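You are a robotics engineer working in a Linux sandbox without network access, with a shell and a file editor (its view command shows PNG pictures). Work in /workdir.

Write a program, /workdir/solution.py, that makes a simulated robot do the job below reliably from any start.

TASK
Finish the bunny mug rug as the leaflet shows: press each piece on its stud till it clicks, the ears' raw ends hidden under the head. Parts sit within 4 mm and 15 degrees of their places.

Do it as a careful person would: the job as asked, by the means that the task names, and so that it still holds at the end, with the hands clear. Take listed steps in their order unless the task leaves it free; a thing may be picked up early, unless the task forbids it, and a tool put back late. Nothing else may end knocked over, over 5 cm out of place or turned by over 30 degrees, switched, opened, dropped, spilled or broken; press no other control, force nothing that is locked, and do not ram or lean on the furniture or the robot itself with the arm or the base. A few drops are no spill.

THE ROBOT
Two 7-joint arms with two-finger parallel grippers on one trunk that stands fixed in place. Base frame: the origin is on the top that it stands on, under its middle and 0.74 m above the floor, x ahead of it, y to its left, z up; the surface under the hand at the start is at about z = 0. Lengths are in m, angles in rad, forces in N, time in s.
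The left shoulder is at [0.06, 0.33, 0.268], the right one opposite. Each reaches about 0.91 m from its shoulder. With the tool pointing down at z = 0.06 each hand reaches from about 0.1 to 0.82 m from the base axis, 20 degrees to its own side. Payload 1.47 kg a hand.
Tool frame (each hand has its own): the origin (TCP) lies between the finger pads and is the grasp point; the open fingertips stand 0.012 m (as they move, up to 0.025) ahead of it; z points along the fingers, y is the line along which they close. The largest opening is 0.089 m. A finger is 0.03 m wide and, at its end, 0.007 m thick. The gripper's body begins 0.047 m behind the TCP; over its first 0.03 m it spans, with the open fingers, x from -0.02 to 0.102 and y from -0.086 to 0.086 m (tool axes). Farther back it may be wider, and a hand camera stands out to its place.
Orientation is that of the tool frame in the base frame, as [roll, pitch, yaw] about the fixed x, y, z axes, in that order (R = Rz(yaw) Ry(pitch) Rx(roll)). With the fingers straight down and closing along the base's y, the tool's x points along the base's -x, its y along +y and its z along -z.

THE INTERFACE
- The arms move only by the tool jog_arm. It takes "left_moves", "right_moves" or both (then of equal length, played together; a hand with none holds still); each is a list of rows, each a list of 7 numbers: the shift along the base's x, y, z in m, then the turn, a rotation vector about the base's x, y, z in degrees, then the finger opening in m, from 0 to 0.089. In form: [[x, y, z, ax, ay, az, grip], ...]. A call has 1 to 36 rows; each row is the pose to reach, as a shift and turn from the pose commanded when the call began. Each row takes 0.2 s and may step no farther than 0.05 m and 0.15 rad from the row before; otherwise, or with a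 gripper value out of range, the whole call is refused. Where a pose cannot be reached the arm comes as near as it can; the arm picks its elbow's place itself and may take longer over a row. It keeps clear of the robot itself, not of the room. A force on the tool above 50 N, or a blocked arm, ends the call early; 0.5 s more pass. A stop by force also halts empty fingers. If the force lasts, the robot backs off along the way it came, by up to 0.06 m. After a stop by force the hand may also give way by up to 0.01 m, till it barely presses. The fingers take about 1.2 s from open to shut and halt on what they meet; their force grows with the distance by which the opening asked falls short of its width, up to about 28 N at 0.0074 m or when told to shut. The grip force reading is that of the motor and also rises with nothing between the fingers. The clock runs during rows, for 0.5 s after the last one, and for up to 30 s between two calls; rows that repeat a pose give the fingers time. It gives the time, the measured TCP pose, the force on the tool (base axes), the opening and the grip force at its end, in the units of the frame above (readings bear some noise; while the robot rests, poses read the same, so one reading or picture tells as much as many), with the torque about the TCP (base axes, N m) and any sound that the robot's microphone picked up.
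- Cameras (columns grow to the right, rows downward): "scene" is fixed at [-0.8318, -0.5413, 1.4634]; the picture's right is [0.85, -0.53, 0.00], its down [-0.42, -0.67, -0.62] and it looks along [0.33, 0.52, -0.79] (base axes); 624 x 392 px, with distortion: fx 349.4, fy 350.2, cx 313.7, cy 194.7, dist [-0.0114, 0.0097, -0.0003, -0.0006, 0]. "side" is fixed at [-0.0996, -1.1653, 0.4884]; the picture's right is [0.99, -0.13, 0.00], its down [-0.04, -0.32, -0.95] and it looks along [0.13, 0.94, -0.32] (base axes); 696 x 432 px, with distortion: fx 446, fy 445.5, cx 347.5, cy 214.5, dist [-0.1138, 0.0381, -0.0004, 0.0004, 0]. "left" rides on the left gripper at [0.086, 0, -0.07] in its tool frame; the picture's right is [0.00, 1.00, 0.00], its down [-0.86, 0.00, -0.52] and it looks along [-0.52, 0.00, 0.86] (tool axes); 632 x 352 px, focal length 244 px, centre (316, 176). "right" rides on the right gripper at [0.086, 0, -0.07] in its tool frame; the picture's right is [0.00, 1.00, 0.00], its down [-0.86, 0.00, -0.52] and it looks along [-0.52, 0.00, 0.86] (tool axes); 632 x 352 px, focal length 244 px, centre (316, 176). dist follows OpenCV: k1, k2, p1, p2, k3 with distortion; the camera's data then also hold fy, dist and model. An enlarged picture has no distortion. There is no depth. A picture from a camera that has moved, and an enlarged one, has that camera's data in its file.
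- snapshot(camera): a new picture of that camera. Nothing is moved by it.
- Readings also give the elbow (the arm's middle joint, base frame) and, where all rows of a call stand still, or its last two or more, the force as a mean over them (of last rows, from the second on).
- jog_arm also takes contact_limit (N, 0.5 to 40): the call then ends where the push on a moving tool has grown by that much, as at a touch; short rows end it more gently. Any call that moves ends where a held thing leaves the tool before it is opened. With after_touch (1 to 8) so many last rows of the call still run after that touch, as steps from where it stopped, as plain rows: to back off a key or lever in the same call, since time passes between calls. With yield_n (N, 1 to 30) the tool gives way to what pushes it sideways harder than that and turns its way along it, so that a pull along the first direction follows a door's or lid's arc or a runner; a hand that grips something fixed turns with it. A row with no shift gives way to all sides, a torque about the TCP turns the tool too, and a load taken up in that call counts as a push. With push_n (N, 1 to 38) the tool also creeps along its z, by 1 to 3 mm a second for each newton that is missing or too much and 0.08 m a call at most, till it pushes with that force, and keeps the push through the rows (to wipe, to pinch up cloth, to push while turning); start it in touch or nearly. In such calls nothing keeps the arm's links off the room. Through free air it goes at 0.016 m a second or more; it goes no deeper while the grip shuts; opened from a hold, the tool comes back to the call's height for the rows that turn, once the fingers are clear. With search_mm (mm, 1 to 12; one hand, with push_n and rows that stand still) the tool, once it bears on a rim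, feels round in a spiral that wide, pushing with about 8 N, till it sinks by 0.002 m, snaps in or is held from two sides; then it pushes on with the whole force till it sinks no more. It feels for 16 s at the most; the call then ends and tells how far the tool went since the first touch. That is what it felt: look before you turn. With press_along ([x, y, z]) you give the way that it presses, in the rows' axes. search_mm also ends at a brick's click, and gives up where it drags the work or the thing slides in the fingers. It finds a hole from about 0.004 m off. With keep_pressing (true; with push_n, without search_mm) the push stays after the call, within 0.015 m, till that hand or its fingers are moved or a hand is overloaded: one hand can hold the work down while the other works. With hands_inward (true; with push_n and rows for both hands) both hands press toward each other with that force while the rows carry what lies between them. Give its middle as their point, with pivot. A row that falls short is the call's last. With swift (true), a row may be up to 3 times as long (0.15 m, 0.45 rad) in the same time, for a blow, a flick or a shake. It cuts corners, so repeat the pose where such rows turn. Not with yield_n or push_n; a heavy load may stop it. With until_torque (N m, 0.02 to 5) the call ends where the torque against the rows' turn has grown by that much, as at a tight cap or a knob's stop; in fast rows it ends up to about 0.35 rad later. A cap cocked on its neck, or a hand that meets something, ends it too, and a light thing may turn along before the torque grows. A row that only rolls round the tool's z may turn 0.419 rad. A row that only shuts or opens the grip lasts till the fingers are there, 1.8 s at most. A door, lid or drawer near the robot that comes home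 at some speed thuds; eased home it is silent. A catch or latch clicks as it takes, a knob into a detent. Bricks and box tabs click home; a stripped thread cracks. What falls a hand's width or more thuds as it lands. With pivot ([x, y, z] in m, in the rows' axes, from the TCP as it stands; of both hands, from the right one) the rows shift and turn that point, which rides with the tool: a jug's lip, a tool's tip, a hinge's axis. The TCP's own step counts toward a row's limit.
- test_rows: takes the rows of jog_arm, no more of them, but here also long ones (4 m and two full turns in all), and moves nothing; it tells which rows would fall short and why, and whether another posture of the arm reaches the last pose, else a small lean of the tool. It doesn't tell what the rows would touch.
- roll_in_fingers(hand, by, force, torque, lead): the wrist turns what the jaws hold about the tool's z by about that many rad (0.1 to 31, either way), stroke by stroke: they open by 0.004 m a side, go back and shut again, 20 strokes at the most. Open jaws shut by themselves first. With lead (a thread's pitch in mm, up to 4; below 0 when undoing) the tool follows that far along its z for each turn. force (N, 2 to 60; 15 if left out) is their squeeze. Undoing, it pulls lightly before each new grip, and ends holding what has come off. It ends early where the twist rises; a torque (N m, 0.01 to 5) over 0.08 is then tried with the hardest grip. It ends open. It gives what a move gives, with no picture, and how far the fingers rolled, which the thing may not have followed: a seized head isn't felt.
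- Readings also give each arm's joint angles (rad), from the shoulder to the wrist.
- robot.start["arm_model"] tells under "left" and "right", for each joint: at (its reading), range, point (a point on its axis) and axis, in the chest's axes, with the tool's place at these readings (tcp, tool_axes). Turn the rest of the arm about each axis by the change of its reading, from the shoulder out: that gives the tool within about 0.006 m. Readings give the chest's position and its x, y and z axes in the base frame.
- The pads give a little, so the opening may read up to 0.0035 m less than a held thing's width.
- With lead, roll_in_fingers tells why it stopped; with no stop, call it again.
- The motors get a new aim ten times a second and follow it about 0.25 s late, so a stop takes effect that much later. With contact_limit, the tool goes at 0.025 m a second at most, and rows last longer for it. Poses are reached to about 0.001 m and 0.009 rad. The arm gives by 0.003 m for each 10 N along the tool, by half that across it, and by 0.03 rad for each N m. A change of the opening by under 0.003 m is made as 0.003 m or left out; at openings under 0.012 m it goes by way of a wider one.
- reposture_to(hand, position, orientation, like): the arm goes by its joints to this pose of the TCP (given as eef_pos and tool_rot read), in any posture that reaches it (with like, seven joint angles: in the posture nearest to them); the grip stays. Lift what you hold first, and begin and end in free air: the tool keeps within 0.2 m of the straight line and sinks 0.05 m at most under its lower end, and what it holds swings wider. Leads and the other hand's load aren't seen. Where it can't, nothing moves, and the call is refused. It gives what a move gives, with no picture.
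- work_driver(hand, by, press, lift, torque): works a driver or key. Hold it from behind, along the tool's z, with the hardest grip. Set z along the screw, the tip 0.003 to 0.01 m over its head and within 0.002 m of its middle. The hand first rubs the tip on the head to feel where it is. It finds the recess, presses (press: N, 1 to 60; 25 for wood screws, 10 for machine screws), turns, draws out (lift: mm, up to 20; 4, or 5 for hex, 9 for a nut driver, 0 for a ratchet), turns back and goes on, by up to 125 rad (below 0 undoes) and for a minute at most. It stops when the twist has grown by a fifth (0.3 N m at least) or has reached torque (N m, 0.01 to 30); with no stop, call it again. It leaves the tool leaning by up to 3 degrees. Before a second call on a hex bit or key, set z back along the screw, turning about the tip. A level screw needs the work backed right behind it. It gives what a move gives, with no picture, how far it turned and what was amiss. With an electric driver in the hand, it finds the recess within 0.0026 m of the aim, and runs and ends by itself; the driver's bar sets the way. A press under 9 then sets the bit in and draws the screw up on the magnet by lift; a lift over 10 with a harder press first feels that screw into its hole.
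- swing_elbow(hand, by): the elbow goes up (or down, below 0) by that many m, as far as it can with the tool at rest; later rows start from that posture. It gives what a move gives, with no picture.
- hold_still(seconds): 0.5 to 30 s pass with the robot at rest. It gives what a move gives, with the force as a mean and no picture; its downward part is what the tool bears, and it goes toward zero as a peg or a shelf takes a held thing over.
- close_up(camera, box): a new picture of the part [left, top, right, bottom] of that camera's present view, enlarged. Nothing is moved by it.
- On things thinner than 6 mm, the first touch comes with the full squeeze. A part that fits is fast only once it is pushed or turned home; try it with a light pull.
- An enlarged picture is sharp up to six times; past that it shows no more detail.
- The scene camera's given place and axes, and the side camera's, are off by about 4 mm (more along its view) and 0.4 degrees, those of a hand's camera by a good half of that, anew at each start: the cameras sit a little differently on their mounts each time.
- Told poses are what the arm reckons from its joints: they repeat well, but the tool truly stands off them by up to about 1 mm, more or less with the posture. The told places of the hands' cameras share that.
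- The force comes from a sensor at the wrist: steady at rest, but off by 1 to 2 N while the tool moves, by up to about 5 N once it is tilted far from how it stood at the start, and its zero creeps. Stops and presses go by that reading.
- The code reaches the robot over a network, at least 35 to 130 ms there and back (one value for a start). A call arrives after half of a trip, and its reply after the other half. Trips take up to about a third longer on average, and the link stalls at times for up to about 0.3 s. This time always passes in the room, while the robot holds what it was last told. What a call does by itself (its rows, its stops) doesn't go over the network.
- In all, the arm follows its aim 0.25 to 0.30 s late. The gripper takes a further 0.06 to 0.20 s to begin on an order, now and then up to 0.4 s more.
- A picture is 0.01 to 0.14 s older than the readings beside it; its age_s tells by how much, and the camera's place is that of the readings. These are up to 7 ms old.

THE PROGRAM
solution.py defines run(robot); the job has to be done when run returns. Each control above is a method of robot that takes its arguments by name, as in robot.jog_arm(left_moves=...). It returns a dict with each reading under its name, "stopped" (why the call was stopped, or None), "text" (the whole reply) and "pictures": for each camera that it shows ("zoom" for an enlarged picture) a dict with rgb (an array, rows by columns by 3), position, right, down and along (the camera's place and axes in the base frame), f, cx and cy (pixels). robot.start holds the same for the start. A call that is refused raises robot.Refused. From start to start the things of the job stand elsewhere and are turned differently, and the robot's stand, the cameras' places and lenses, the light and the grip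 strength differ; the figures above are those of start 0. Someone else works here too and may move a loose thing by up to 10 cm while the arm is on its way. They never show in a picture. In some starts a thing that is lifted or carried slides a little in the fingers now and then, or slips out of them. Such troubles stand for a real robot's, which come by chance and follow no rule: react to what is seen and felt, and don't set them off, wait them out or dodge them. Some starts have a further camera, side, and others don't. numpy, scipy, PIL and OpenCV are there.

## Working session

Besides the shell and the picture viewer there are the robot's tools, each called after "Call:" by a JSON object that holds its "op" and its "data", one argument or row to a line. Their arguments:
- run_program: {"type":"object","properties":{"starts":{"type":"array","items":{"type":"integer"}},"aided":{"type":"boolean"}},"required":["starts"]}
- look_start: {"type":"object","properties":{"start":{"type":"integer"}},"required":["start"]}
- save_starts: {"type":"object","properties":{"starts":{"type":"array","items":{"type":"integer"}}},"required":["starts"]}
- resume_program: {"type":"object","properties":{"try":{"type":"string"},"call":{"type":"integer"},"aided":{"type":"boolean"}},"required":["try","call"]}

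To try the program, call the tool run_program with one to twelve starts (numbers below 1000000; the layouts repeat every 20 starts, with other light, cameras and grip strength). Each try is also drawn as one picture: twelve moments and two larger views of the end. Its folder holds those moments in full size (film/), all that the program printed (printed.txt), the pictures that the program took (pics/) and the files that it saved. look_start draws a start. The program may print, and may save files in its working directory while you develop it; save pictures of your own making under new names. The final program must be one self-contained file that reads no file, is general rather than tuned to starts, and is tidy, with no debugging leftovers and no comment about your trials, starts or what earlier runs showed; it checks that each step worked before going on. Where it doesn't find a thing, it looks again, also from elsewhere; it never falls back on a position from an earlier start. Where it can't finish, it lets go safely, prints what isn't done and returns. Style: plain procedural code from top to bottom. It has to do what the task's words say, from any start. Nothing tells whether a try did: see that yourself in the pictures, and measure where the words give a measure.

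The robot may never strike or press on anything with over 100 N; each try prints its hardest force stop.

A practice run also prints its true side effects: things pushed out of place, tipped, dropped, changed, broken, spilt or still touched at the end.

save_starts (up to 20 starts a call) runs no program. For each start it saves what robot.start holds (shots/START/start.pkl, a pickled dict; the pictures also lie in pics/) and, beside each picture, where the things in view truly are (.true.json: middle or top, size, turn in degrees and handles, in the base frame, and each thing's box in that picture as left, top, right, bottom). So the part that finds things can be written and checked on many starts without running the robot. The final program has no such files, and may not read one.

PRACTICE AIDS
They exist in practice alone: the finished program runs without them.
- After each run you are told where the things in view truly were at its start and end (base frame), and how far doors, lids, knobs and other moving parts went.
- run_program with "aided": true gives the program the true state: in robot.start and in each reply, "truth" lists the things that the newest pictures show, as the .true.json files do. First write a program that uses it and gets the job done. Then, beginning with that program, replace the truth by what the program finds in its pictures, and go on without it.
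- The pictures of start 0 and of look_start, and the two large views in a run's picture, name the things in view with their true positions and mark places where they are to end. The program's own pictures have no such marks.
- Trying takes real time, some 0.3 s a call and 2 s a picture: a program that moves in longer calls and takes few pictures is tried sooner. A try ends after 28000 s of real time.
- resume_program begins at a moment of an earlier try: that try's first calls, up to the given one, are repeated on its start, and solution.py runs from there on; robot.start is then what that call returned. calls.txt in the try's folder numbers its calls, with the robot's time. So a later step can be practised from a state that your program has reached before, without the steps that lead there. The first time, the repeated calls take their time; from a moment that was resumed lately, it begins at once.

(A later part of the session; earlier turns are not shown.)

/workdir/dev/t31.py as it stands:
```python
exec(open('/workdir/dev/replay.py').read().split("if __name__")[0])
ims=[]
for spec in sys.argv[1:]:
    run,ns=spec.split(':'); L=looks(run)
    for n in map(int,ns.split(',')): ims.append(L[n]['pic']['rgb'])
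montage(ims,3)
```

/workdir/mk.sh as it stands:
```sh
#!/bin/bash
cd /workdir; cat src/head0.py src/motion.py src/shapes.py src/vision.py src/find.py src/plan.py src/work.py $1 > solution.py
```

```bash
cd /workdir; for s in 12 15; do sed 's/  */ /g; s/ 0\. 0\. \]/]/; s/\[ /[/g; s/ \]/]/g' runs/028_start$s/log.txt | grep -E "STEP|dome|FORCE|put down|pick False|FAILED|SHIFT|!|-> True|None|press_home" | cut -c1-130 | grep -v STEP; echo; done
```

```text
 56 grasp right SHIFT r0.403 wrist-55 lean-0.00 W59.2
 66 put down [231.7 97.9 3. 107.9] tip 0.0
 99 ! None ['heard: snap']
100 press_home True
100 -> True t 184.7
104 grasp right SHIFT r0.421 wrist-73 lean-0.00 W15.3
116 put down [456.7 -427.7 3. 0.5] tip 0.0
124 dome [0. 0. 10.] [451.3 -427.6] T(451,-427,z3,y-20,t0)
124 FORCE TIP
140 put down [530.6 -426.7 3. 89.8] tip 1.3
147 dome [-10. 0. 0.] [523.3 -427.3] T(523,-427,z1,y-2,t90)
147 FORCE DOWN
163 put down [532.6 -426.5 3. 3.1] tip 1.1
168 dome [0. 0. -10.] [524.9 -425.1] T(524,-425,z3,y-59,t180)
183 put down [531.5 -426.4 3. 89.8] tip 1.3
190 dome [10. 0. 0.] [523.4 -426.9] T(523,-427,z0,y1,t90)
206 put down [531.8 -426.4 3. -1.3] tip 1.1
214 dome [0. 0. 10.] [524.2 -426.3] T(524,-426,z3,y-33,t0)
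241 ! None ['heard: snap']
242 press_home True
242 -> True t 406.9
250 dome [0. 0. 10.] [361.8 -246.8] T(361,-247,z3,y123,t0)
250 FORCE TIP
267 put down [457.2 -292.5 3. -50.4] tip 1.3
276 dome [-7. -7. 0.] [452.4 -295.3] T(451,-296,z0,y34,t90)
293 put down [456.9 -291.9 3. 98.4] tip 1.1
300 dome [0. 0. 10.] [448.2 -288.8] T(447,-288,z3,y-146,t0)
316 ! stopped in row 6 (right hand): the force on the tool changed by as much as was asked; the commanded pose now lies on the row
319 -> True t 523.6
323 grasp right SHIFT r0.296 wrist117 lean-0.00 W13.4
335 put down [322.2 -427.5 3. 0.] tip 0.0
344 dome [0. 0. 10.] [322.7 -426.8] T(322,-427,z3,y86,t0)
344 FORCE TIP
360 put down [426.1 -321.9 3. 35.6] tip 1.3
367 dome [-7. 7. 0.] [420.5 -317.4] T(419,-318,z0,y148,t90)
367 FORCE DOWN
381 put down [472.2 -277.1 3. 51.3] tip 1.1
385 dome [0. 0. -10.] [463.4 -274.9] 
400 put down [471.7 -276.8 3. 30.] tip 1.3
407 dome [8. 7. 0.] [464.1 -275.2] T(464,-275,z0,y-149,t90)
422 put down [472.2 -262. 3. -21.] tip 1.1
429 dome [0. 0. 10.] [464.7 -268.5] T(464,-268,z3,y165,t0)
456 ! None ['heard: snap']
457 press_home True
457 -> True t 723.6

 77 put down [227. 128.4 3. -0.1] tip 0.0
110 ! None ['heard: snap']
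111 ! stopped in row 6 (left hand): the held thing left the tool; the commanded pose is now the measured one []
111 press_home True
111 -> True t 213.3
118 dome [0. 0. 10.] [343.2 -229.] T(344,-228,z3,y-126,t0)
118 FORCE TIP
134 put down [347.1 -232.5 3. -94.5] tip 1.3
143 dome [-9. 5. 0.] [337.5 -236.4] T(338,-235,z0,y148,t90)
143 FORCE DOWN
159 put down [346.7 -231.9 3. 22.4] tip 1.1
163 dome [0. 0. -10.] [335.4 -227.5] T(337,-227,z3,y166,t180)
178 put down [347.8 -232.4 3. 35.5] tip 1.3
182 dome [0. 0. -10.] [348. -232.9] 
197 put down [347. -232.2 3. 34.] tip 1.3
204 dome [9. -4. 0.] [337.2 -234.2] T(338,-232,z0,y153,t90)
218 put down [331.4 -231.8 3. -8.9] tip 1.1
225 dome [0. 0. 10.] [325.6 -226.1] T(326,-225,z3,y179,t0)
252 ! None ['heard: snap']
253 press_home True
253 -> True t 427.5
279 dome [0. 0. 10.] [476.1 -250.4] T(477,-251,z3,y-69,t0)
279 FORCE TIP
294 put down [482. -247.2 3. -60.] tip 1.3
301 dome [-8. -6. 0.] [469.9 -245.9] T(471,-247,z0,y-132,t90)
315 put down [467.2 -246.6 3. -22.6] tip 1.1
319 dome [0. 0. -10.] [458. -254.1] T(459,-254,z3,y-175,t180)
334 put down [481.8 -247.2 3. -34.5] tip 1.3
341 dome [9. 4. 0.] [474. -251.] T(475,-251,z0,y-144,t90)
355 put down [481.9 -246.7 3. -20.4] tip 1.1
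362 dome [0. 0. 10.] [471. -248.7] T(472,-249,z3,y-129,t0)
389 ! None ['heard: snap']
390 press_home True
390 -> True t 650.5
394 grasp right SHIFT r0.335 wrist91 lean-0.00 W13.4
406 put down [392.2 -276.9 3. 0.5] tip 0.0
414 dome [0. 0. 10.] [391.5 -277.] T(392,-277,z3,y-4,t0)
414 FORCE TIP
429 put down [467.1 -277.2 3. -51.4] tip 1.3
438 dome [-8. -6. 0.] [459.2 -279.8] T(460,-281,z0,y28,t90)
438 FORCE DOWN
452 put down [451.3 -277.4 3. -21.2] tip 1.1
456 dome [0. 0. -10.] [442.9 -282.5] T(444,-283,z3,y92,t180)
471 put down [467.2 -277.2 3. -34.4] tip 1.3
478 dome [8. 6. 0.] [457. -273.9] T(458,-275,z2,y-155,t90)
492 put down [452.2 -276.5 3. -21.7] tip 1.1
500 dome [0. 0. 10.] [443.8 -281.4] T(445,-282,z3,y-117,t0)
526 ! None ['heard: snap']
527 press_home True
527 -> True t 854.1
```

```bash
cd /workdir; rm -rf src_old5; cp -r src src_old5; cat dev/tail.py dev/droptail.py > dev/tail_drop.py; ./mk.sh dev/tail_drop.py
```

```text
(no output)
```

Call:
{"op": "run_program", "data": {
  "starts": [2,5,9,14],
  "aided": true
}}

```text
start 2: the program ran to its end; ended at 3868 s after 2094 calls; force stops 0; side effects: none; picture: runs/029_start2/film.png
truly, at the start (base frame, m): padded floral ear middle [0.42, 0.132, 0.008], turned -82.0 degrees; padded floral ear middle [0.435, -0.307, 0.008], turned -104.0 degrees; felt paw middle [0.523, 0.173, 0.008], turned 46.0 degrees; felt paw middle [0.268, -0.416, 0.008], turned -116.0 degrees; dotted bow middle [0.174, 0.023, 0.005], turned 87.0 degrees; felt carrot middle [0.301, -0.293, 0.008], turned -62.0 degrees; felt bunny head middle [0.288, 0.182, 0.01], turned 88.0 degrees; button eye middle [0.237, -0.372, 0.008], turned -90.0 degrees; button nose middle [0.483, -0.405, 0.008], turned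 -104.0 degrees; bunny mug rug middle [0.387, -0.08, 0.014], turned -90.0 degrees; teal class mat middle [0.382, -0.08, 0.002], turned -90.0 degrees; leaflet middle [0.677, -0.08, 0.133], turned -90.0 degrees
truly, at the end (base frame, m): padded floral ear middle [0.43, -0.007, 0.015], turned -82.0 degrees; padded floral ear middle [0.433, -0.053, 0.015], turned -86.0 degrees; felt paw middle [0.3, 0.006, 0.015], turned -87.0 degrees; felt paw middle [0.306, -0.086, 0.015], turned -87.0 degrees; dotted bow middle [0.303, -0.045, 0.019], turned 92.0 degrees; felt carrot middle [0.413, -0.107, 0.015], turned -87.0 degrees; felt bunny head middle [0.351, -0.037, 0.028], turned -86.0 degrees; button eye middle [0.358, -0.017, 0.036], turned -17.0 degrees; button nose middle [0.344, -0.037, 0.036], turned -158.0 degrees; red fabric middle [0.314, -0.623, 0.021], its own corners [[0.376, -0.675, 0.014], [0.322, -0.529, 0.003], [0.314, -0.665, 0.045], [0.292, -0.782, 0.001]], 20% lying open
gave up right eye
gave up bow
Every piece has clicked; all are in place.
Not done: right eye, bow
calls 2094 surveys 29 steps 72

start 5: the program ran to its end; ended at 2860 s after 1700 calls; force stops 2, the hardest at 50 N; side effects: none; picture: runs/029_start5/film.png
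truly, at the start (base frame, m): padded floral ear middle [0.402, 0.405, 0.008], turned -86.0 degrees; padded floral ear middle [0.37, -0.19, 0.008], turned -145.0 degrees; felt paw middle [0.252, 0.154, 0.008], turned -88.0 degrees; felt paw middle [0.238, -0.079, 0.008], turned -153.0 degrees; dotted bow middle [0.513, 0.292, 0.008], turned 152.0 degrees; felt carrot middle [0.205, -0.283, 0.008], turned -56.0 degrees; felt bunny head middle [0.206, 0.254, 0.01], turned 50.0 degrees; button eye middle [0.254, -0.336, 0.008], turned 46.0 degrees; button eye middle [0.355, -0.325, 0.008], turned 90.0 degrees; button nose middle [0.52, -0.32, 0.008], turned -178.0 degrees; leaflet middle [0.677, 0.02, 0.133], turned -90.0 degrees; bunny mug rug middle [0.387, 0.02, 0.014], turned -90.0 degrees; teal class mat middle [0.382, 0.02, 0.002], turned -90.0 degrees
truly, at the end (base frame, m): padded floral ear middle [0.453, 0.071, 0.015], turned -81.0 degrees; padded floral ear middle [0.446, 0.113, 0.015], turned -81.0 degrees; felt paw middle [0.315, 0.118, 0.015], turned -81.0 degrees; felt paw middle [0.329, 0.027, 0.015], turned -82.0 degrees; dotted bow middle [0.326, 0.194, 0.015], turned -130.0 degrees; felt carrot middle [0.437, 0.015, 0.015], turned -83.0 degrees; felt bunny head middle [0.369, 0.08, 0.028], turned -81.0 degrees; button eye middle [0.38, 0.062, 0.036], turned -52.0 degrees; button nose middle [0.362, 0.079, 0.036], turned -122.0 degrees; red fabric middle [0.314, -0.523, 0.021], its own corners [[0.376, -0.575, 0.014], [0.322, -0.429, 0.003], [0.314, -0.565, 0.045], [0.292, -0.682, 0.001]], 20% lying open
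gave up bow
Every piece has clicked; all are in place.
Not done: bow
calls 1700 surveys 17 steps 70

start 9: the program ran to its end; ended at 3197 s after 1815 calls; force stops 0; side effects: none; picture: runs/029_start9/film.png
truly, at the start (base frame, m): padded floral ear middle [0.424, 0.107, 0.008], turned -72.0 degrees; padded floral ear middle [0.428, -0.387, 0.008], turned 158.0 degrees; felt paw middle [0.523, 0.248, 0.008], turned 67.0 degrees; felt paw middle [0.209, -0.166, 0.008], turned -151.0 degrees; dotted bow middle [0.538, -0.043, 0.008], turned -2.0 degrees; felt carrot middle [0.273, -0.446, 0.008], turned 127.0 degrees; felt bunny head middle [0.427, 0.271, 0.01], turned -153.0 degrees; button eye middle [0.533, -0.101, 0.008], turned 63.0 degrees; button eye middle [0.236, -0.332, 0.008], turned 175.0 degrees; button nose middle [0.265, -0.327, 0.008], turned 91.0 degrees; bunny mug rug middle [0.387, -0.08, 0.014], turned -90.0 degrees; teal class mat middle [0.382, -0.08, 0.002], turned -90.0 degrees; leaflet middle [0.679, -0.071, 0.133], turned -89.0 degrees
truly, at the end (base frame, m): padded floral ear middle [0.447, 0.012, 0.015], turned -91.0 degrees; padded floral ear middle [0.446, -0.03, 0.015], turned -92.0 degrees; felt paw middle [0.317, -0.052, 0.015], turned -91.0 degrees; felt paw middle [0.318, 0.04, 0.015], turned -91.0 degrees; dotted bow middle [0.317, -0.006, 0.015], turned 89.0 degrees; felt carrot middle [0.422, -0.082, 0.015], turned -91.0 degrees; felt bunny head middle [0.365, -0.007, 0.028], turned -91.0 degrees; button eye middle [0.374, 0.012, 0.036], turned 143.0 degrees; button nose middle [0.358, -0.007, 0.036], turned 6.0 degrees; red fabric middle [0.314, -0.623, 0.021], its own corners [[0.376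, -0.675, 0.014], [0.322, -0.529, 0.003], [0.314, -0.665, 0.045], [0.292, -0.782, 0.001]], 20% lying open
gave up right eye
Every piece has clicked; all are in place.
Not done: right eye
calls 1815 surveys 19 steps 68

start 14: the program ran to its end; ended at 2651 s after 1568 calls; force stops 0; side effects: none; picture: runs/029_start14/film.png
truly, at the start (base frame, m): padded floral ear middle [0.2, -0.106, 0.008], turned 145.0 degrees; padded floral ear middle [0.506, -0.307, 0.008], turned 172.0 degrees; felt paw middle [0.426, 0.334, 0.008], turned 169.0 degrees; felt paw middle [0.33, -0.352, 0.008], turned -125.0 degrees; dotted bow middle [0.25, 0.29, 0.008], turned 139.0 degrees; felt carrot middle [0.239, -0.348, 0.008], turned -89.0 degrees; felt bunny head middle [0.511, 0.242, 0.01], turned 68.0 degrees; button eye middle [0.551, -0.171, 0.008], turned -72.0 degrees; button eye middle [0.245, -0.291, 0.008], turned 36.0 degrees; button nose middle [0.344, -0.258, 0.008], turned 40.0 degrees; bunny mug rug middle [0.387, -0.03, 0.014], turned -90.0 degrees; teal class mat middle [0.382, -0.03, 0.002], turned -90.0 degrees; leaflet middle [0.681, -0.02, 0.133], turned -90.0 degrees
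truly, at the end (base frame, m): padded floral ear middle [0.428, 0.054, 0.015], turned -90.0 degrees; padded floral ear middle [0.428, 0.013, 0.015], turned -88.0 degrees; felt paw middle [0.299, 0.079, 0.015], turned -90.0 degrees; felt paw middle [0.299, -0.013, 0.015], turned -90.0 degrees; dotted bow middle [0.299, 0.033, 0.015], turned -90.0 degrees; felt carrot middle [0.404, -0.041, 0.015], turned -89.0 degrees; felt bunny head middle [0.347, 0.033, 0.028], turned -90.0 degrees; button eye middle [0.355, 0.052, 0.036], turned -101.0 degrees; button eye middle [0.355, 0.014, 0.036], turned 106.0 degrees; button nose middle [0.34, 0.033, 0.036], turned -111.0 degrees; red fabric middle [0.314, -0.573, 0.021], its own corners [[0.376, -0.625, 0.014], [0.322, -0.479, 0.003], [0.314, -0.615, 0.045], [0.292, -0.732, 0.001]], 20% lying open
Every piece has clicked; all are in place.
calls 1568 surveys 10 steps 66
```

```bash
cd /workdir; ./odd 029_start2 | grep -E "^\[(right eye|bow)\]" | grep -v reposture | sed -E 's/^\[[a-z ]*\] //' | cut -c1-130
```

```text
998 approach None
1031 SURVEY True  bow(176,22) carrot(301,-296) eye(315,-167) paw(522,174) paw(269,-416)
1039 locate eye [1.2 -1.3 0.2 0. 0.1 -0.2] @ [320 -194 9 0] s0.51 m 42 T(370,7,z31,y69,t0)
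1039 grasp left SHIFT r0.587 wrist4 lean-0.00 W13.5
1044 pick False F[-0.1 -0.4 -0.1] w23.4 g0.0
1075 SURVEY True  bow(176,22) carrot(301,-294) eye(313,-167) paw(269,-417) paw(522,175)
1078 locate eye [6.9 -24.7 1.3 0. -0.5 0.] @ [313 -167 9 0] s0.47 m 45 T(314,-126,z10,y-99,t0)
1081 locate eye [-0.9 -0.8 0.8 0. -0.2 0.] @ [319 -191 9 0] s0.47 m 47 T(370,7,z31,y69,t0)
1081 grasp right SHIFT r0.293 wrist17 lean-0.00 W13.5
1086 pick False F[1.8 0.8 1.2] w24.1 g0.0
1119 SURVEY True  bow(176,22) carrot(301,-295) eye(313,-167) paw(524,176) paw(270,-417)
1123 locate eye [-7.4 14.8 0.1 0. 0.6 0.1] @ [313 -167 9 0] s0.42 m 35 T(314,-126,z10,y-99,t0)
1123 grasp left SHIFT r0.541 wrist-12 lean-0.00 W13.5
1128 pick False F[0. -0.8 0.2] w24.1 g0.1
1162 SURVEY True  bow(176,22) carrot(301,-296) eye(313,-170) paw(525,176) paw(268,-416)
1166 locate eye [6.8 -21.8 1.5 0. -0.4 0.1] @ [313 -170 9 0] s0.47 m 42 T(314,-126,z10,y-99,t0)
1170 locate eye [0. -3.4 1.2 0. -0.7 -0.7] @ [319 -192 9 0] s0.48 m 38 T(370,7,z31,y69,t0)
1170 grasp right SHIFT r0.292 wrist-13 lean-0.00 W13.5
1175 pick False F[1.4 0.7 1.5] w23.1 g0.1
1208 SURVEY True  bow(176,22) carrot(300,-294) eye(313,-168) paw(522,173) paw(269,-417)
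1216 locate eye [0.2 -1.1 0.6 0. -0.3 -0.1] @ [321 -194 9 0] s0.49 m 47 T(370,7,z31,y69,t0)
1216 grasp left SHIFT r0.586 wrist19 lean-0.00 W13.5
1221 pick False F[0.2 -0.6 -0.1] w24.1 g0.1
1253 SURVEY True  bow(176,22) carrot(301,-297) eye(314,-168) paw(523,173) paw(269,-417)
1257 locate eye [4.8 -23.9 1.1 0. -0.3 0.1] @ [314 -168 9 0] s0.49 m 42 T(314,-126,z10,y-99,t0)
1260 locate eye [-0.1 -3.8 0.2 0. 0.1 -0.3] @ [319 -191 9 0] s0.47 m 49 T(370,7,z31,y69,t0)
1260 grasp right SHIFT r0.292 wrist-27 lean-0.00 W13.5
1265 pick False F[1.4 0.9 1.2] w23.4 g0.0
1299 SURVEY True  bow(176,22) carrot(301,-296) eye(315,-167) paw(522,175) paw(269,-415)
1306 locate eye [1.9 0.1 0.7 0. -0.1 0.2] @ [320 -193 9 0] s0.52 m 37 T(370,7,z31,y69,t0)
1306 grasp left SHIFT r0.585 wrist48 lean-0.00 W13.5
1311 pick False F[0.2 -0.2 0.] w24.1 g0.1
1344 SURVEY True  bow(176,22) carrot(301,-294) eye(305,-115) paw(269,-417) paw(523,176)
1348 locate eye None @ [305 -115 9 0] s0.49 m 34 T(314,-126,z10,y-99,t0)
1348 approach None
1381 SURVEY True  bow(176,22) carrot(300,-295) eye(312,-167) paw(524,176) paw(269,-417)
1388 locate eye [1.2 0.2 0.1 0. 0.2 -0.1] @ [320 -194 9 0] s0.50 m 46 T(370,7,z31,y69,t0)
1388 grasp left SHIFT r0.585 wrist63 lean-0.00 W13.5
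1393 pick False F[-0.1 -0.1 -0.7] w23.1 g0.1
1427 SURVEY True  bow(174,21) carrot(302,-296) eye(313,-170) paw(524,177) paw(268,-416)
1431 locate eye [6.4 -21.9 0.9 0. 0.4 0.7] @ [313 -170 9 0] s0.47 m 41 T(314,-126,z10,y-99,t0)
1435 locate eye [-1. 0.6 1. 0. -0.6 0.1] @ [319 -192 9 0] s0.48 m 45 T(370,7,z31,y69,t0)
1435 grasp right SHIFT r0.293 wrist32 lean-0.00 W13.5
1440 pick False F[1. 1.7 1.2] w23.4 g0.1
1473 SURVEY True  bow(176,22) carrot(300,-294) eye(313,-168) paw(523,173) paw(269,-418)
1481 locate eye None @ [320 -194 9 0] s0.50 m 33 T(314,-126,z10,y-99,t0)
1481 approach None
1481 GAVE UP right eye
1512 SURVEY True  bow(176,22) carrot(301,-297) eye(315,-168) paw(523,173) paw(269,-417)
1894 grasp right SHIFT r0.370 wrist15 lean-0.00 W22.2
1906 put down [228.3 20.1 3. -2.7] tip 0.0
1919 DROP bow [309. -15. 44. -1.] rug [384. -78.] T(302,12,z9,y-179,t20)
1927 grasp right SHIFT r0.414 wrist35 lean-0.26 W22.2
1930 lower left [0. 0.4 8.2] F[0.3 1.2 2.8] w32.5 g0.1
1938 lower left [-0.1 0.3 9.3] F[0.1 1.2 2.3] w24.1 g27.8
1940 put down [243.4 5.2 3. -1.1] tip 0.0
1953 DROP bow [310. -14. 45. -1.] rug [384. -78.] T(311,-18,z10,y176,t8)
1956 grasp right SHIFT r0.396 wrist125 lean0.35 W47.4
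1959 lower left [-0.5 0.3 7.4] F[0.6 0.9 3.2] w57.7 g0.7
1961 ! stopped in row 3 (right hand): the held thing left the tool []
1964 pick False F[0.6 0.6 2.2] w56.7 g0.1
1972 grasp left SHIFT r0.429 wrist-127 lean0.35 W47.4
1975 lower left [0.3 -0.9 7.] F[-0.2 -0.4 0.2] w57.0 g0.1
1977 ! stopped in row 3 (left hand): the held thing left the tool []
1980 pick False F[0.2 -0.9 -0.9] w57.0 g0.1
1984 grasp left SHIFT r0.434 wrist55 lean-0.00 W47.4
1989 ! stopped in row 3 (left hand): the held thing left the tool []
1992 pick False F[0.1 -1. -1.] w57.7 g0.0
2001 grasp right SHIFT r0.384 wrist-50 lean-0.00 W47.4
2004 lower left [0.7 0.5 6.2] F[-0.3 1.1 3.] w56.7 g0.1
2006 ! stopped in row 3 (right hand): the held thing left the tool []
2009 pick False F[0.7 1.1 2.4] w56.7 g0.1
2013 grasp right SHIFT r0.375 wrist130 lean0.35 W47.4
2016 lower left [0.6 -0.3 7.7] F[0. 0.2 3.8] w57.0 g0.1
2018 ! stopped in row 3 (right hand): the held thing left the tool []
2021 pick False F[0. 0.9 1.8] w57.0 g0.1
2025 grasp right SHIFT r0.376 wrist42 lean0.35 W22.2
2028 lower left [0.6 -0.3 19.5] F[-0.2 0.2 3.9] w31.8 g0.0
2030 pick False F[0.7 0.1 2.7] w31.8 g0.1
2038 grasp left SHIFT r0.444 wrist-30 lean-0.00 W22.2
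2041 lower left [-0.1 0. 17.8] F[-0.4 -0.2 0.7] w31.5 g0.0
2043 pick False F[0. -0.5 -0.6] w31.5 g0.0
2091 approach None
2091 GAVE UP bow
```

```bash
cd /workdir; ./odd 029_start5 | grep -E "^\[(bow)\]|50 N|force" | grep -v reposture | sed -E 's/^\[[a-z ]*\] //' | cut -c1-130; echo; ./odd 029_start9 | grep -E "^\[(right eye)\]" | grep -v reposture | sed -E 's/^\[[a-z ]*\] //' | cut -c1-130
```

```text
1374 DROP bow [335. 92. 45. -5.] rug [402. 18.] T(345,126,z9,y-46,t66)
1378 locate bow None @ [335 92 31 -5] s0.49 m 26 T(345,126,z9,y-46,t66)
1378 approach None
1409 SURVEY True  bow(348,124)
1413 locate bow [1. -0.4 1.1 5.9 0.1 -0.7] @ [348 124 9 134] s0.63 m 43 T(345,126,z9,y-46,t66)
1413 grasp right SHIFT r0.538 wrist82 lean0.35 W47.4
1416 lower left [0.7 0. 17.6] F[1.7 -1.1 2.6] w57.6 g0.4
1418 pick False F[2.7 -0.9 1.1] w57.6 g0.0
1422 locate bow [-2.1 -0.7 3.9 -0.6 -2. 2.] @ [349 123 9 140] s0.64 m 41 T(345,126,z9,y-46,t66)
1422 grasp right SHIFT r0.536 wrist81 lean0.35 W47.4
1433 lower left [0.4 0.1 5.9] F[2.5 -0.8 1.5] w49.6 g28.2
1435 put down [333.5 192.4 3. 139.] tip 0.0
1438 locate bow None @ [334 192 3 139] s0.65 m 24 T(326,194,z3,y-40,t90)
1438 approach None
1472 SURVEY True  bow(331,196)
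1476 locate bow None @ [331 196 3 326] s0.56 m 29 T(326,194,z3,y-40,t90)
1476 approach None
1513 SURVEY True  bow(327,193)
1517 locate bow None @ [327 193 3 327] s0.56 m 31 T(326,194,z3,y-40,t90)
1517 approach None
1551 SURVEY True  bow(328,193)
1555 locate bow None @ [328 193 3 126] s0.56 m 31 T(326,194,z3,y-40,t90)
1555 approach None
1589 SURVEY True  bow(42,-50)
1589 approach None
1623 SURVEY True  bow(111,302)
1623 approach None
1658 SURVEY True  bow(7,-64)
1658 approach None
1692 SURVEY True  bow(478,644)
1696 locate bow None @ [478 644 0 90] s0.26 m 0 T(326,194,z3,y-40,t90)
1696 approach None
1696 GAVE UP bow

863 grasp right SHIFT r0.172 wrist1 lean-0.26 W13.5
874 put down [259.5 -325.3 3. -0.5] tip 0.0
882 dome [0. 0. 10.] [260.4 -325.4] T(259,-325,z3,y-96,t0)
891 DROP eye [358. -113. 47. -51.] rug [392. -77.] T(353,-142,z10,y9,t0)
895 locate eye [-25.2 -8.3 1.7 0. 0.1 0.3] @ [358 -114 9 -51] s0.49 m 43 T(353,-142,z10,y9,t0)
899 locate eye [-1.1 0.2 0.2 0. -0.1 0.1] @ [333 -122 9 -51] s0.49 m 36 T(353,-142,z10,y9,t0)
899 grasp right SHIFT r0.343 wrist2 lean-0.00 W13.4
904 pick False F[-0.2 0.1 0.3] w23.2 g0.0
938 SURVEY True  bow(541,-43) carrot(275,-444) eye(355,-142) paw(212,-165) paw(520,250)
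942 locate eye [-22.3 13.8 0.8 0. -0.3 -0.4] @ [355 -142 9 0] s0.49 m 36 T(353,-142,z10,y9,t0)
945 locate eye [-22.8 8.5 -0.6 0. -0.1 0.2] @ [332 -128 9 0] s0.48 m 41 T(353,-142,z10,y9,t0)
949 locate eye [23.3 -7.4 0.9 0. 0. -0.4] @ [310 -119 9 0] s0.50 m 37 T(353,-142,z10,y9,t0)
949 grasp left SHIFT r0.532 wrist-16 lean-0.00 W13.5
952 lower left [0.2 -0.6 7.4] F[0.7 0.2 0.3] w23.2 g0.4
955 pick False F[0. 0.4 -0.7] w23.5 g0.1
986 SURVEY True  bow(539,-43) carrot(275,-444) eye(355,-142) paw(212,-166) paw(521,250)
990 locate eye [-21.8 18.2 0.6 0. -0.1 0.3] @ [355 -142 9 0] s0.47 m 37 T(353,-142,z10,y8,t0)
994 locate eye [-0.1 1. 2.7 0. 1. 1.1] @ [333 -124 9 0] s0.48 m 41 T(353,-142,z10,y8,t0)
994 grasp right SHIFT r0.342 wrist38 lean-0.00 W13.5
997 lower left [0.4 0.2 7.3] F[-0.4 -0.8 1.6] w22.7 g0.0
1000 pick False F[-0.1 -0.1 0.5] w23.2 g0.1
1033 SURVEY True  bow(540,-44) carrot(276,-445) eye(355,-142) paw(212,-166) paw(521,249)
1037 locate eye [-23.1 13.7 1.1 0. -0.3 -0.2] @ [355 -142 9 0] s0.44 m 40 T(353,-143,z10,y8,t0)
1041 locate eye [1.1 2.1 -0.6 0. 0.6 -0.2] @ [332 -128 9 0] s0.50 m 39 T(353,-143,z10,y8,t0)
1041 grasp left SHIFT r0.532 wrist-1 lean-0.00 W13.5
1046 pick False F[0.1 0.3 -0.5] w23.5 g0.0
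1080 SURVEY True  bow(540,-44) carrot(276,-447) eye(355,-144) paw(212,-165) paw(521,250)
1084 locate eye [-22.2 20.3 0.7 0. 0. 0.3] @ [355 -144 9 0] s0.48 m 41 T(353,-143,z10,y8,t0)
1088 locate eye None @ [333 -124 9 0] s0.50 m 30 T(353,-143,z10,y8,t0)
1088 approach None
1120 SURVEY True  bow(540,-42) carrot(276,-446) eye(355,-143) paw(212,-166) paw(521,250)
1124 locate eye [-24.6 12.7 1.8 0. -0.5 0.8] @ [355 -143 9 0] s0.47 m 45 T(353,-143,z10,y8,t0)
1127 locate eye [2.7 4.4 -1.1 0. -0.3 0.5] @ [330 -130 9 0] s0.47 m 41 T(353,-143,z10,y8,t0)
1127 grasp left SHIFT r0.531 wrist14 lean-0.00 W13.5
1132 pick False F[-0.1 0. -0.4] w23.5 g0.1
1164 SURVEY True  bow(541,-41) carrot(276,-446) eye(355,-143) paw(212,-166) paw(522,251)
1168 locate eye [-21.7 19. 0.8 0. 0.1 0.5] @ [355 -143 9 0] s0.51 m 38 T(353,-143,z10,y8,t0)
1172 locate eye None @ [333 -124 9 0] s0.49 m 34 T(353,-143,z10,y8,t0)
1172 approach None
1206 SURVEY True  bow(541,-43) carrot(275,-444) eye(355,-143) paw(212,-165) paw(520,249)
1210 locate eye [-19. 10.2 -1. 0. -0.4 0.6] @ [355 -143 9 0] s0.44 m 42 T(353,-143,z10,y8,t0)
1213 locate eye [-1.8 6.9 0.5 0. -0.3 -0.] @ [336 -133 9 0] s0.50 m 36 T(353,-143,z10,y8,t0)
1213 grasp left SHIFT r0.532 wrist29 lean-0.00 W13.4
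1218 pick False F[-0.2 0.5 -0.5] w23.2 g0.1
1250 SURVEY True  bow(539,-43) carrot(275,-444) eye(355,-143) paw(212,-166) paw(522,251)
1254 locate eye [-21.9 19.3 0.9 0. -0.1 0.4] @ [355 -143 9 0] s0.49 m 42 T(353,-143,z10,y8,t0)
1258 locate eye [-0. 0.5 1.1 0. -0. 0.4] @ [333 -124 9 0] s0.47 m 35 T(353,-143,z10,y8,t0)
1258 grasp right SHIFT r0.342 wrist23 lean-0.00 W13.5
1263 pick False F[0.3 -0.1 0.5] w23.2 g0.1
1296 SURVEY True  bow(540,-43) carrot(277,-445) eye(355,-142) paw(212,-166) paw(521,250)
1300 locate eye [-25.1 12.4 1.7 0. -0.4 0.8] @ [355 -142 9 0] s0.48 m 47 T(354,-143,z10,y8,t0)
1303 locate eye [3.6 4.4 0.8 0. -0.6 0.4] @ [330 -130 9 0] s0.48 m 38 T(354,-143,z10,y8,t0)
1303 grasp left SHIFT r0.532 wrist44 lean-0.00 W13.5
1308 pick False F[-0.3 0. -0.5] w23.2 g0.0
1308 GAVE UP right eye
1342 SURVEY True  bow(540,-44) carrot(276,-447) eye(355,-144) paw(211,-165) paw(521,250)
```

```bash
cd /workdir; cat runs/025_*/log.txt runs/029_*/log.txt | grep DROP | sed -E 's/.*DROP ([a-z]+) .*T\(.*,z(-?[0-9]+),y.*,t([0-9]+)\)/\1 \3/; s/.*DROP ([a-z]+) .*/\1 ?/' | sort -k1,1 -k2,2n | awk '{a[$1]=a[$1]" "$2} END{for(k in a) print k,a[k]}'; for s in 2 5 9 14; do awk '/STEP/{s=$3" "$4; c[s]++} END{for(k in c) printf "%s:%d  ",k,c[k]; print ""}' runs/029_start$s/log.txt; done; grep -h -B3 -A2 "above 50\|50 N" runs/029_start5/log.txt | cut -c1-200; grep -h " ! " runs/029_*/log.txt | grep -v "reposture\|snap'\]$\|left the tool" | cut -c1-170 | head
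```

```text
ear  0 0 0 0 0 0 0 0 0 0 0 0 0 0 0 0 0 0 1 1 2 2 2 2 6 7 11 11 14 16 18 23
carrot  0 0 0 0 0 0 0 0 0 0 2 6 6 8 10 10
nose  0 0 0 0 0 0 0 0 0 0 21 21 90 180
bow  0 0 0 0 0 0 0 8 12 12 12 13 20 59 66
paw  0 0 0 0 0 0 0 0 0 0 0 0 0 0 0 0 0 0 10 12 13 13 14 15 16 19 21
head  0 0 0 0 0 0 0 0 6 6 6 9 9 12 12 12
eye  0 0 0 0 0 0 0 0 0 0 0 0 0 0 3 23 90 90 90 90 180 180 180
right paw:6  left ear:5  head :4  right eye:12  nose :5  right ear:6  left paw:5  carrot :5  left eye:12  bow :12  
right paw:5  left ear:6  head :9  right eye:7  nose :7  right ear:8  left paw:4  carrot :6  left eye:6  bow :12  
right paw:6  left ear:8  head :5  right eye:12  nose :6  right ear:5  left paw:5  carrot :4  left eye:9  bow :8  
right paw:6  left ear:6  head :4  right eye:12  nose :8  right ear:8  left paw:5  carrot :6  left eye:6  bow :5  
465   locate head [-1.3  0.6  0.4 -0.7  0.2 -0. ] @ [257  74   3  17] s0.81 m 80 T(253,75,z3,y16,t0)
465  grasp left SHIFT r0.315 wrist9 lean-0.26 W59.2
468   lower left [ 0.1 -0.5  0.6] F[-0.9  0.1  3. ] w81.2 g0.8
470    ! stopped in row 3 (left hand): the force on the tool passed its limit at 50 N (the readings are from after the stop); the commanded pose is now the measured one []
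471    ! stopped in row 3 (left hand): the held thing left the tool; the commanded pose is now the measured one []
473  pick False F[ 0.1 -0.4  0.4] w80.8 g0.0
--
492   locate head [ 5.5  8.5  0.7 -0.5 -0.5 -0.4] @ [252  77   3  17] s0.82 m 91 T(257,86,z3,y16,t0)
492  grasp right SHIFT r0.462 wrist71 lean0.35 W59.2
494   lower left [-0.3  0.3  0.9] F[ 0.8 -1.   1.5] w80.8 g0.3
496    ! stopped in row 3 (right hand): the force on the tool passed its limit at 50 N (the readings are from after the stop); the commanded pose is now the measured one []
497    ! stopped in row 3 (right hand): the held thing left the tool; the commanded pose is now the measured one []
499  pick False F[ 1.4 -1.3 -0.9] w80.8 g0.2
470    ! stopped in row 3 (left hand): the force on the tool passed its limit at 50 N (the readings are from after the stop); the commanded pose is now the measured one [
496    ! stopped in row 3 (right hand): the force on the tool passed its limit at 50 N (the readings are from after the stop); the commanded pose is now the measured one 
960    ! stopped in row 14 (left hand): the arm was blocked (hand on something outside); the commanded pose is now the measured one []
```

```bash
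cd /workdir; ./lg 029_start5 455 520 | cut -c1-160; grep -B8 -A6 "arm was blocked" runs/029_start*/log.txt | sed 's/  */ /g' | cut -c16-200; sed -n '468,471p' runs/029_start5/calls.txt | cut -c1-400; python3 dev/t31.py 029_start5:465,492
```

```text
457 DROP head [322. 73. 49. 13.] rug [389. 6.] T(253,75,z3,y16,t0)
457 -> False t 848.0
457 STEP head
461 locate head [-63.8 1.9 -5. 4. -0.6 -0.8] @ [320 72 10 13] s0.59 m 81 T(253,75,z3,y16,t0)
465 locate head [-1.3 0.6 0.4 -0.7 0.2 -0.] @ [257 74 3 17] s0.81 m 80 T(253,75,z3,y16,t0)
465 grasp left SHIFT r0.315 wrist9 lean-0.26 W59.2
468 lower left [0.1 -0.5 0.6] F[-0.9 0.1 3.] w81.2 g0.8
470 ! stopped in row 3 (left hand): the force on the tool passed its limit at 50 N (the readings are from after the stop); the commanded pose is now the measure
471 ! stopped in row 3 (left hand): the held thing left the tool; the commanded pose is now the measured one []
473 pick False F[0.1 -0.4 0.4] w80.8 g0.0
473 -> False t 870.3
473 STEP head
481 locate head [5.3 5.1 0.3 0.7 0.2 -0.2] @ [253 77 3 16] s0.79 m 82 T(257,83,z3,y16,t0)
481 grasp right SHIFT r0.459 wrist-109 lean-0.26 W59.2
483 lower left [0.1 0.1 0.7] F[1. -0.1 0.1] w80.8 g0.1
486 ! stopped in row 3 (right hand): the held thing left the tool; the commanded pose is now the measured one []
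488 pick False F[1.2 -1.2 -1.] w80.8 g0.1
488 -> False t 900.9
488 STEP head
492 locate head [5.5 8.5 0.7 -0.5 -0.5 -0.4] @ [252 77 3 17] s0.82 m 91 T(257,86,z3,y16,t0)
492 grasp right SHIFT r0.462 wrist71 lean0.35 W59.2
494 lower left [-0.3 0.3 0.9] F[0.8 -1. 1.5] w80.8 g0.3
496 ! stopped in row 3 (right hand): the force on the tool passed its limit at 50 N (the readings are from after the stop); the commanded pose is now the measur
497 ! stopped in row 3 (right hand): the held thing left the tool; the commanded pose is now the measured one []
499 pick False F[1.4 -1.3 -0.9] w80.8 g0.2
499 -> False t 922.5
499 STEP head
507 locate head [8.1 9.8 0.6 0.5 1. -0.3] @ [254 83 3 16] s0.79 m 85 T(260,93,z3,y17,t0)
507 grasp left SHIFT r0.305 wrist-9 lean-0.26 W59.2
510 lower left [0.3 0.3 1.4] F[-0.2 -0.5 1.1] w73.6 g0.2
513 pick True F[0.2 -0.6 -0.1] w51.6 g7.0
518 lower left [0.6 -0.2 5.4] F[0. -0.4 0.4] w51.6 g7.3
520 put down [229. 73.7 3. 16.5] tip 0.0
520 -> False t 963.0
520 STEP head
/log.txt-946 SURVEY True rug [404.3 17.8 3. 9.1] mat [ 197.9 -362.7] [569.6 402.7] bow(515,294) carrot(205,-284) eye(366,-160) paw(254,155) paw(240,-81)
/log.txt-946 STEP right eye
/log.txt-949 locate eye [ 0.1 2.1 -0. 0. -0.2 0.7] @ [ 366 -160 3 0] s0.89 m 64 T(364,-159,z3,y-93,t180)
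/log.txt-949 grasp left fits r0.582 wrist-32 lean-0.00 W13.4
/log.txt-950 see eye [ 0. -0.1 -0. 0. 0. 0. ] @ [ 366 -158 3 0] m 64 T(364,-159,z3,y-93,t180)
/log.txt-950 dome [ 0. 0. -10.] [ 365.8 -158. ] T(364,-159,z3,y-93,t180)
/log.txt-954 lower left [ 0.6 -0.8 0.2] F[ 0. -0.1 0.3] w23.6 g0.1
/log.txt-957 pick True F[0.4 0. 0.1] w14.0 g27.0
/log.txt:960 ! stopped in row 14 (left hand): the arm was blocked (hand on something outside); the commanded pose is now the measured one []
/log.txt-961 lower left [ 0.1 0.4 25.1] F[-0.3 1. -0.2] w14.0 g27.0
/log.txt-964 put down [ 363.1 -182.6 3. 59.6] tip 1.3
/log.txt-964 -> False t 1699.8
/log.txt-964 STEP right eye
/log.txt-968 ! reposture_to [] [-0.347, -0.646, 0.258, 2.382, 0.157, 1.389, -0.164]
/log.txt-970 locate eye [-19.3 17.5 0. 0. 0.4 -0.8] @ [ 363 -183 3 60] s0.72 m 70 T(342,-165,z3,y-38,t0)
468 862.6 s jog_arm
469 864.9 s jog_arm
470 865.9 s jog_arm
471 867.2 s jog_arm
```

View /workdir/dev/v.png

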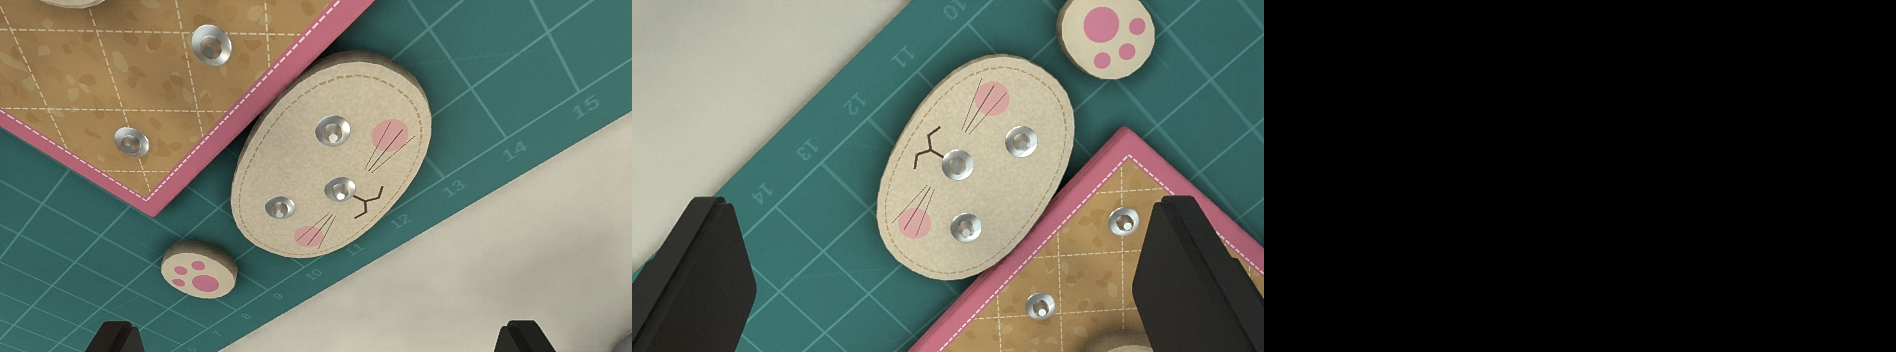

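```bash
cd /workdir; python3 - <<'E'
import pickle,numpy as np
np.set_printoptions(suppress=True,precision=3)
st=pickle.load(open('shots/13/start.pkl','rb'))
for h in('left','right'):
    m=st['arm_model'][h]; print(h,m.keys(),m['at'])
    A=np.array(m['tool_axes']); t=np.array(m['tcp']); print(A,t)
    for p,a in zip(m['point'],m['axis']): print('  ',np.array(p),np.array(a),'tool',A@(np.array(p)-t))
E
grep -h -A1 "dome\|put down.*tip 1" runs/029_*/log.txt | grep -c "tip 1"; grep -h -B2 "put down.*tip 1" runs/029_*/log.txt runs/028_*/log.txt | grep -v "pick\|--" | sed 's/  */ /g' | paste - - | cut -c1-140; ls runs/029_start5/film
```

```text
left dict_keys(['at', 'range', 'point', 'axis', 'slides', 'tcp', 'tool_axes']) [1.1596, -0.52465, -0.72536, 2.32356, -0.35744, 1.24634, -2.51746]
[[-1.    -0.001 -0.   ]
 [-0.001  1.    -0.001]
 [ 0.    -0.001 -1.   ]] [ 0.407  0.222 -0.014]
   [0.06 0.33 0.  ] [ 0.  0. -1.] tool [ 0.347  0.109 -0.014]
   [0.06 0.33 0.  ] [0.917 0.4   0.   ] tool [ 0.347  0.109 -0.014]
   [0.001 0.465 0.254] [ 0.2   -0.459 -0.866] tool [ 0.405  0.243 -0.267]
   [0.047 0.447 0.273] [ 0.456  0.825 -0.332] tool [ 0.36   0.226 -0.287]
   [0.345 0.266 0.233] [-0.77   0.554  0.318] tool [ 0.062  0.044 -0.247]
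   [0.345 0.266 0.233] [ 0.584  0.812 -0.001] tool [ 0.062  0.044 -0.247]
   [0.407 0.222 0.136] [-0.     0.001  1.   ] tool [-0.   -0.   -0.15]
right dict_keys(['at', 'range', 'point', 'axis', 'slides', 'tcp', 'tool_axes']) [0.77929, -0.2508, -0.11519, 2.11237, -0.02967, 1.27863, -2.46615]
[[-1.    -0.001  0.   ]
 [-0.001  1.     0.   ]
 [-0.     0.    -1.   ]] [ 0.382 -0.085  0.025]
   [ 0.06 -0.33  0.  ] [0. 0. 1.] tool [ 0.322 -0.245  0.026]
   [ 0.06 -0.33  0.  ] [-0.703  0.711  0.   ] tool [ 0.322 -0.245  0.026]
   [ 0.008 -0.381  0.284] [-0.176 -0.174  0.969] tool [ 0.374 -0.296 -0.258]
   [ 0.049 -0.35   0.297] [-0.619  0.785  0.029] tool [ 0.334 -0.265 -0.271]
   [ 0.323 -0.132  0.272] [ 0.747  0.599 -0.288] tool [ 0.059 -0.048 -0.247]
   [ 0.323 -0.132  0.272] [-0.626  0.78   0.   ] tool [ 0.059 -0.048 -0.247]
   [ 0.382 -0.085  0.175] [-0.  0. -1.] tool [ 0.    0.   -0.15]
9
503 lower left [-0.3 -0.2 6.6] F[ 0.3 -1.4 0.7] w15.5 g24.7	506 put down [239.7 10.7 3. 29.4] tip 1.3
779 lower left [ 0.3 -0. -0.2] F[-0.9 -0.4 -0.4] w13.7 g25.1	782 put down [ 257.3 -273.9 3. -95. ] tip 1.1
801 lower left [ 0.6 -0.3 0.3] F[-1.1 -0.6 -0.4] w14.4 g26.4	804 put down [ 257.7 -274.3 3. -3.6] tip 1.1
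819 lower left [ 0.2 -3.5 22.1] F[-1.2 -0.2 -0.6] w14.0 g27.4	822 put down [ 257.2 -277.9 3. -0.2] tip 1.3
840 lower left [ 0.2 -0. 0.3] F[-1.6 -0.2 0.9] w14.0 g26.6	843 put down [ 257.3 -259.2 3. 12.8] tip 1.1
868 lower left [ 0.5 0.1 -0.5] F[-1.3 -0.1 0.5] w14.0 g22.8	871 put down [ 257.5 -258.8 3. -67.9] tip 1.1
978 lower left [0. 0.2 2.2] F[ 0.2 -1.3 0.9] w14.0 g25.2	981 put down [242. 38.3 3. 96.8] tip 1.1
960 ! stopped in row 14 (left hand): the arm was blocked (hand on something outside); the commanded pose is now the measured one []	961 lowe
964 put down [ 363.1 -182.6 3. 59.6] tip 1.3	571 lower left [0.6 0.3 0.1] F[-0.1 -0.1 -0.2] w15.1 g27.8
574 put down [244.1 -39.6 3. 91.5] tip 1.1	137 lower left [-0.9 0.1 19.7] F[ 0.2 -0.2 -0.1] w15.6 g26.1
140 put down [ 530.6 -426.7 3. 89.8] tip 1.3	160 lower left [1.2 0.6 0.5] F[ 0.7 -0.1 0.7] w15.1 g28.4
163 put down [ 532.6 -426.5 3. 3.1] tip 1.1	180 lower left [ 0. 0.7 19. ] F[ 0.3 -0.1 -0.1] w15.1 g25.2
183 put down [ 531.5 -426.4 3. 89.8] tip 1.3	203 lower left [0.3 0.7 0.1] F[ 0.4 -0.2 -0.3] w15.1 g27.1
206 put down [ 531.8 -426.4 3. -1.3] tip 1.1	264 lower left [ 0.7 -0.5 8.1] F[0.2 0.5 0.9] w13.9 g24.4
267 put down [ 457.2 -292.5 3. -50.4] tip 1.3	290 lower left [0.4 0.2 1.3] F[ 0.3 -0.3 0.2] w13.9 g26.6
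293 put down [ 456.9 -291.9 3. 98.4] tip 1.1	357 lower left [-0.4 0. 10.3] F[ 1. -1.4 0.4] w13.9 g23.2
360 put down [ 426.1 -321.9 3. 35.6] tip 1.3	378 lower left [ 0.7 -0.1 0.1] F[ 0.5 -0.3 -0.3] w13.7 g27.5
381 put down [ 472.2 -277.1 3. 51.3] tip 1.1	397 lower left [0.2 0.3 9. ] F[-0.6 0.5 4.7] w13.9 g24.5
400 put down [ 471.7 -276.8 3. 30. ] tip 1.3	419 lower left [0.6 0. 2. ] F[0.4 0.1 0.3] w13.9 g26.3
422 put down [ 472.2 -262. 3. -21. ] tip 1.1	131 lower left [ 0.2 -0.5 9.6] F[ 1.8 -0.6 2.3] w15.6 g22.2
134 put down [ 347.1 -232.5 3. -94.5] tip 1.3	156 lower left [-0.4 0.1 0.1] F[ 1.8 -0.9 1.8] w15.6 g24.6
159 put down [ 346.7 -231.9 3. 22.4] tip 1.1	175 lower left [ 0.8 -0.4 9.9] F[ 1.8 -0.7 3.1] w15.6 g25.0
178 put down [ 347.8 -232.4 3. 35.5] tip 1.3	194 lower left [ 0.1 -0.3 8.5] F[ 1.6 -0.6 1.9] w15.6 g23.9
197 put down [ 347. -232.2 3. 34. ] tip 1.3	215 lower left [-0.5 0.3 0.4] F[1.8 0.1 1.1] w15.2 g26.1
218 put down [ 331.4 -231.8 3. -8.9] tip 1.1	291 lower left [-0.1 -0.2 9.9] F[-0.9 0.8 5.1] w14.0 g24.9
294 put down [ 482. -247.2 3. -60. ] tip 1.3	312 lower left [0.1 0.4 0.3] F[-0.1 0.5 0.4] w14.4 g25.6
315 put down [ 467.2 -246.6 3. -22.6] tip 1.1	331 lower left [-0.2 -0.2 8.9] F[-0.8 0.6 2.3] w14.0 g21.7
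334 put down [ 481.8 -247.2 3. -34.5] tip 1.3	352 lower left [-0.2 0.3 0.4] F[-0.1 0.5 0.6] w14.4 g23.9
355 put down [ 481.9 -246.7 3. -20.4] tip 1.1	426 lower left [ 0.1 -0.1 6.7] F[-0.1 0.4 0.5] w14.0 g24.0
429 put down [ 467.1 -277.2 3. -51.4] tip 1.3	449 lower left [-0.7 -0.3 -0.1] F[-0.2 0.4 0.6] w14.0 g24.8
452 put down [ 451.3 -277.4 3. -21.2] tip 1.1	468 lower left [ 0.2 -0.2 6.1] F[ 0.3 0.1 -0.3] w14.0 g22.5
471 put down [ 467.2 -277.2 3. -34.4] tip 1.3	489 lower left [ 0.1 0.4 -0. ] F[-0.2 0.1 0.2] w14.0 g23.7
492 put down [ 452.2 -276.5 3. -21.7] tip 1.1	
00_0s.png
01_104s.png
02_239s.png
03_374s.png
04_703s.png
05_992s.png
06_1314s.png
07_1671s.png
08_2034s.png
09_2184s.png
10_2532s.png
11_2860s.png
```

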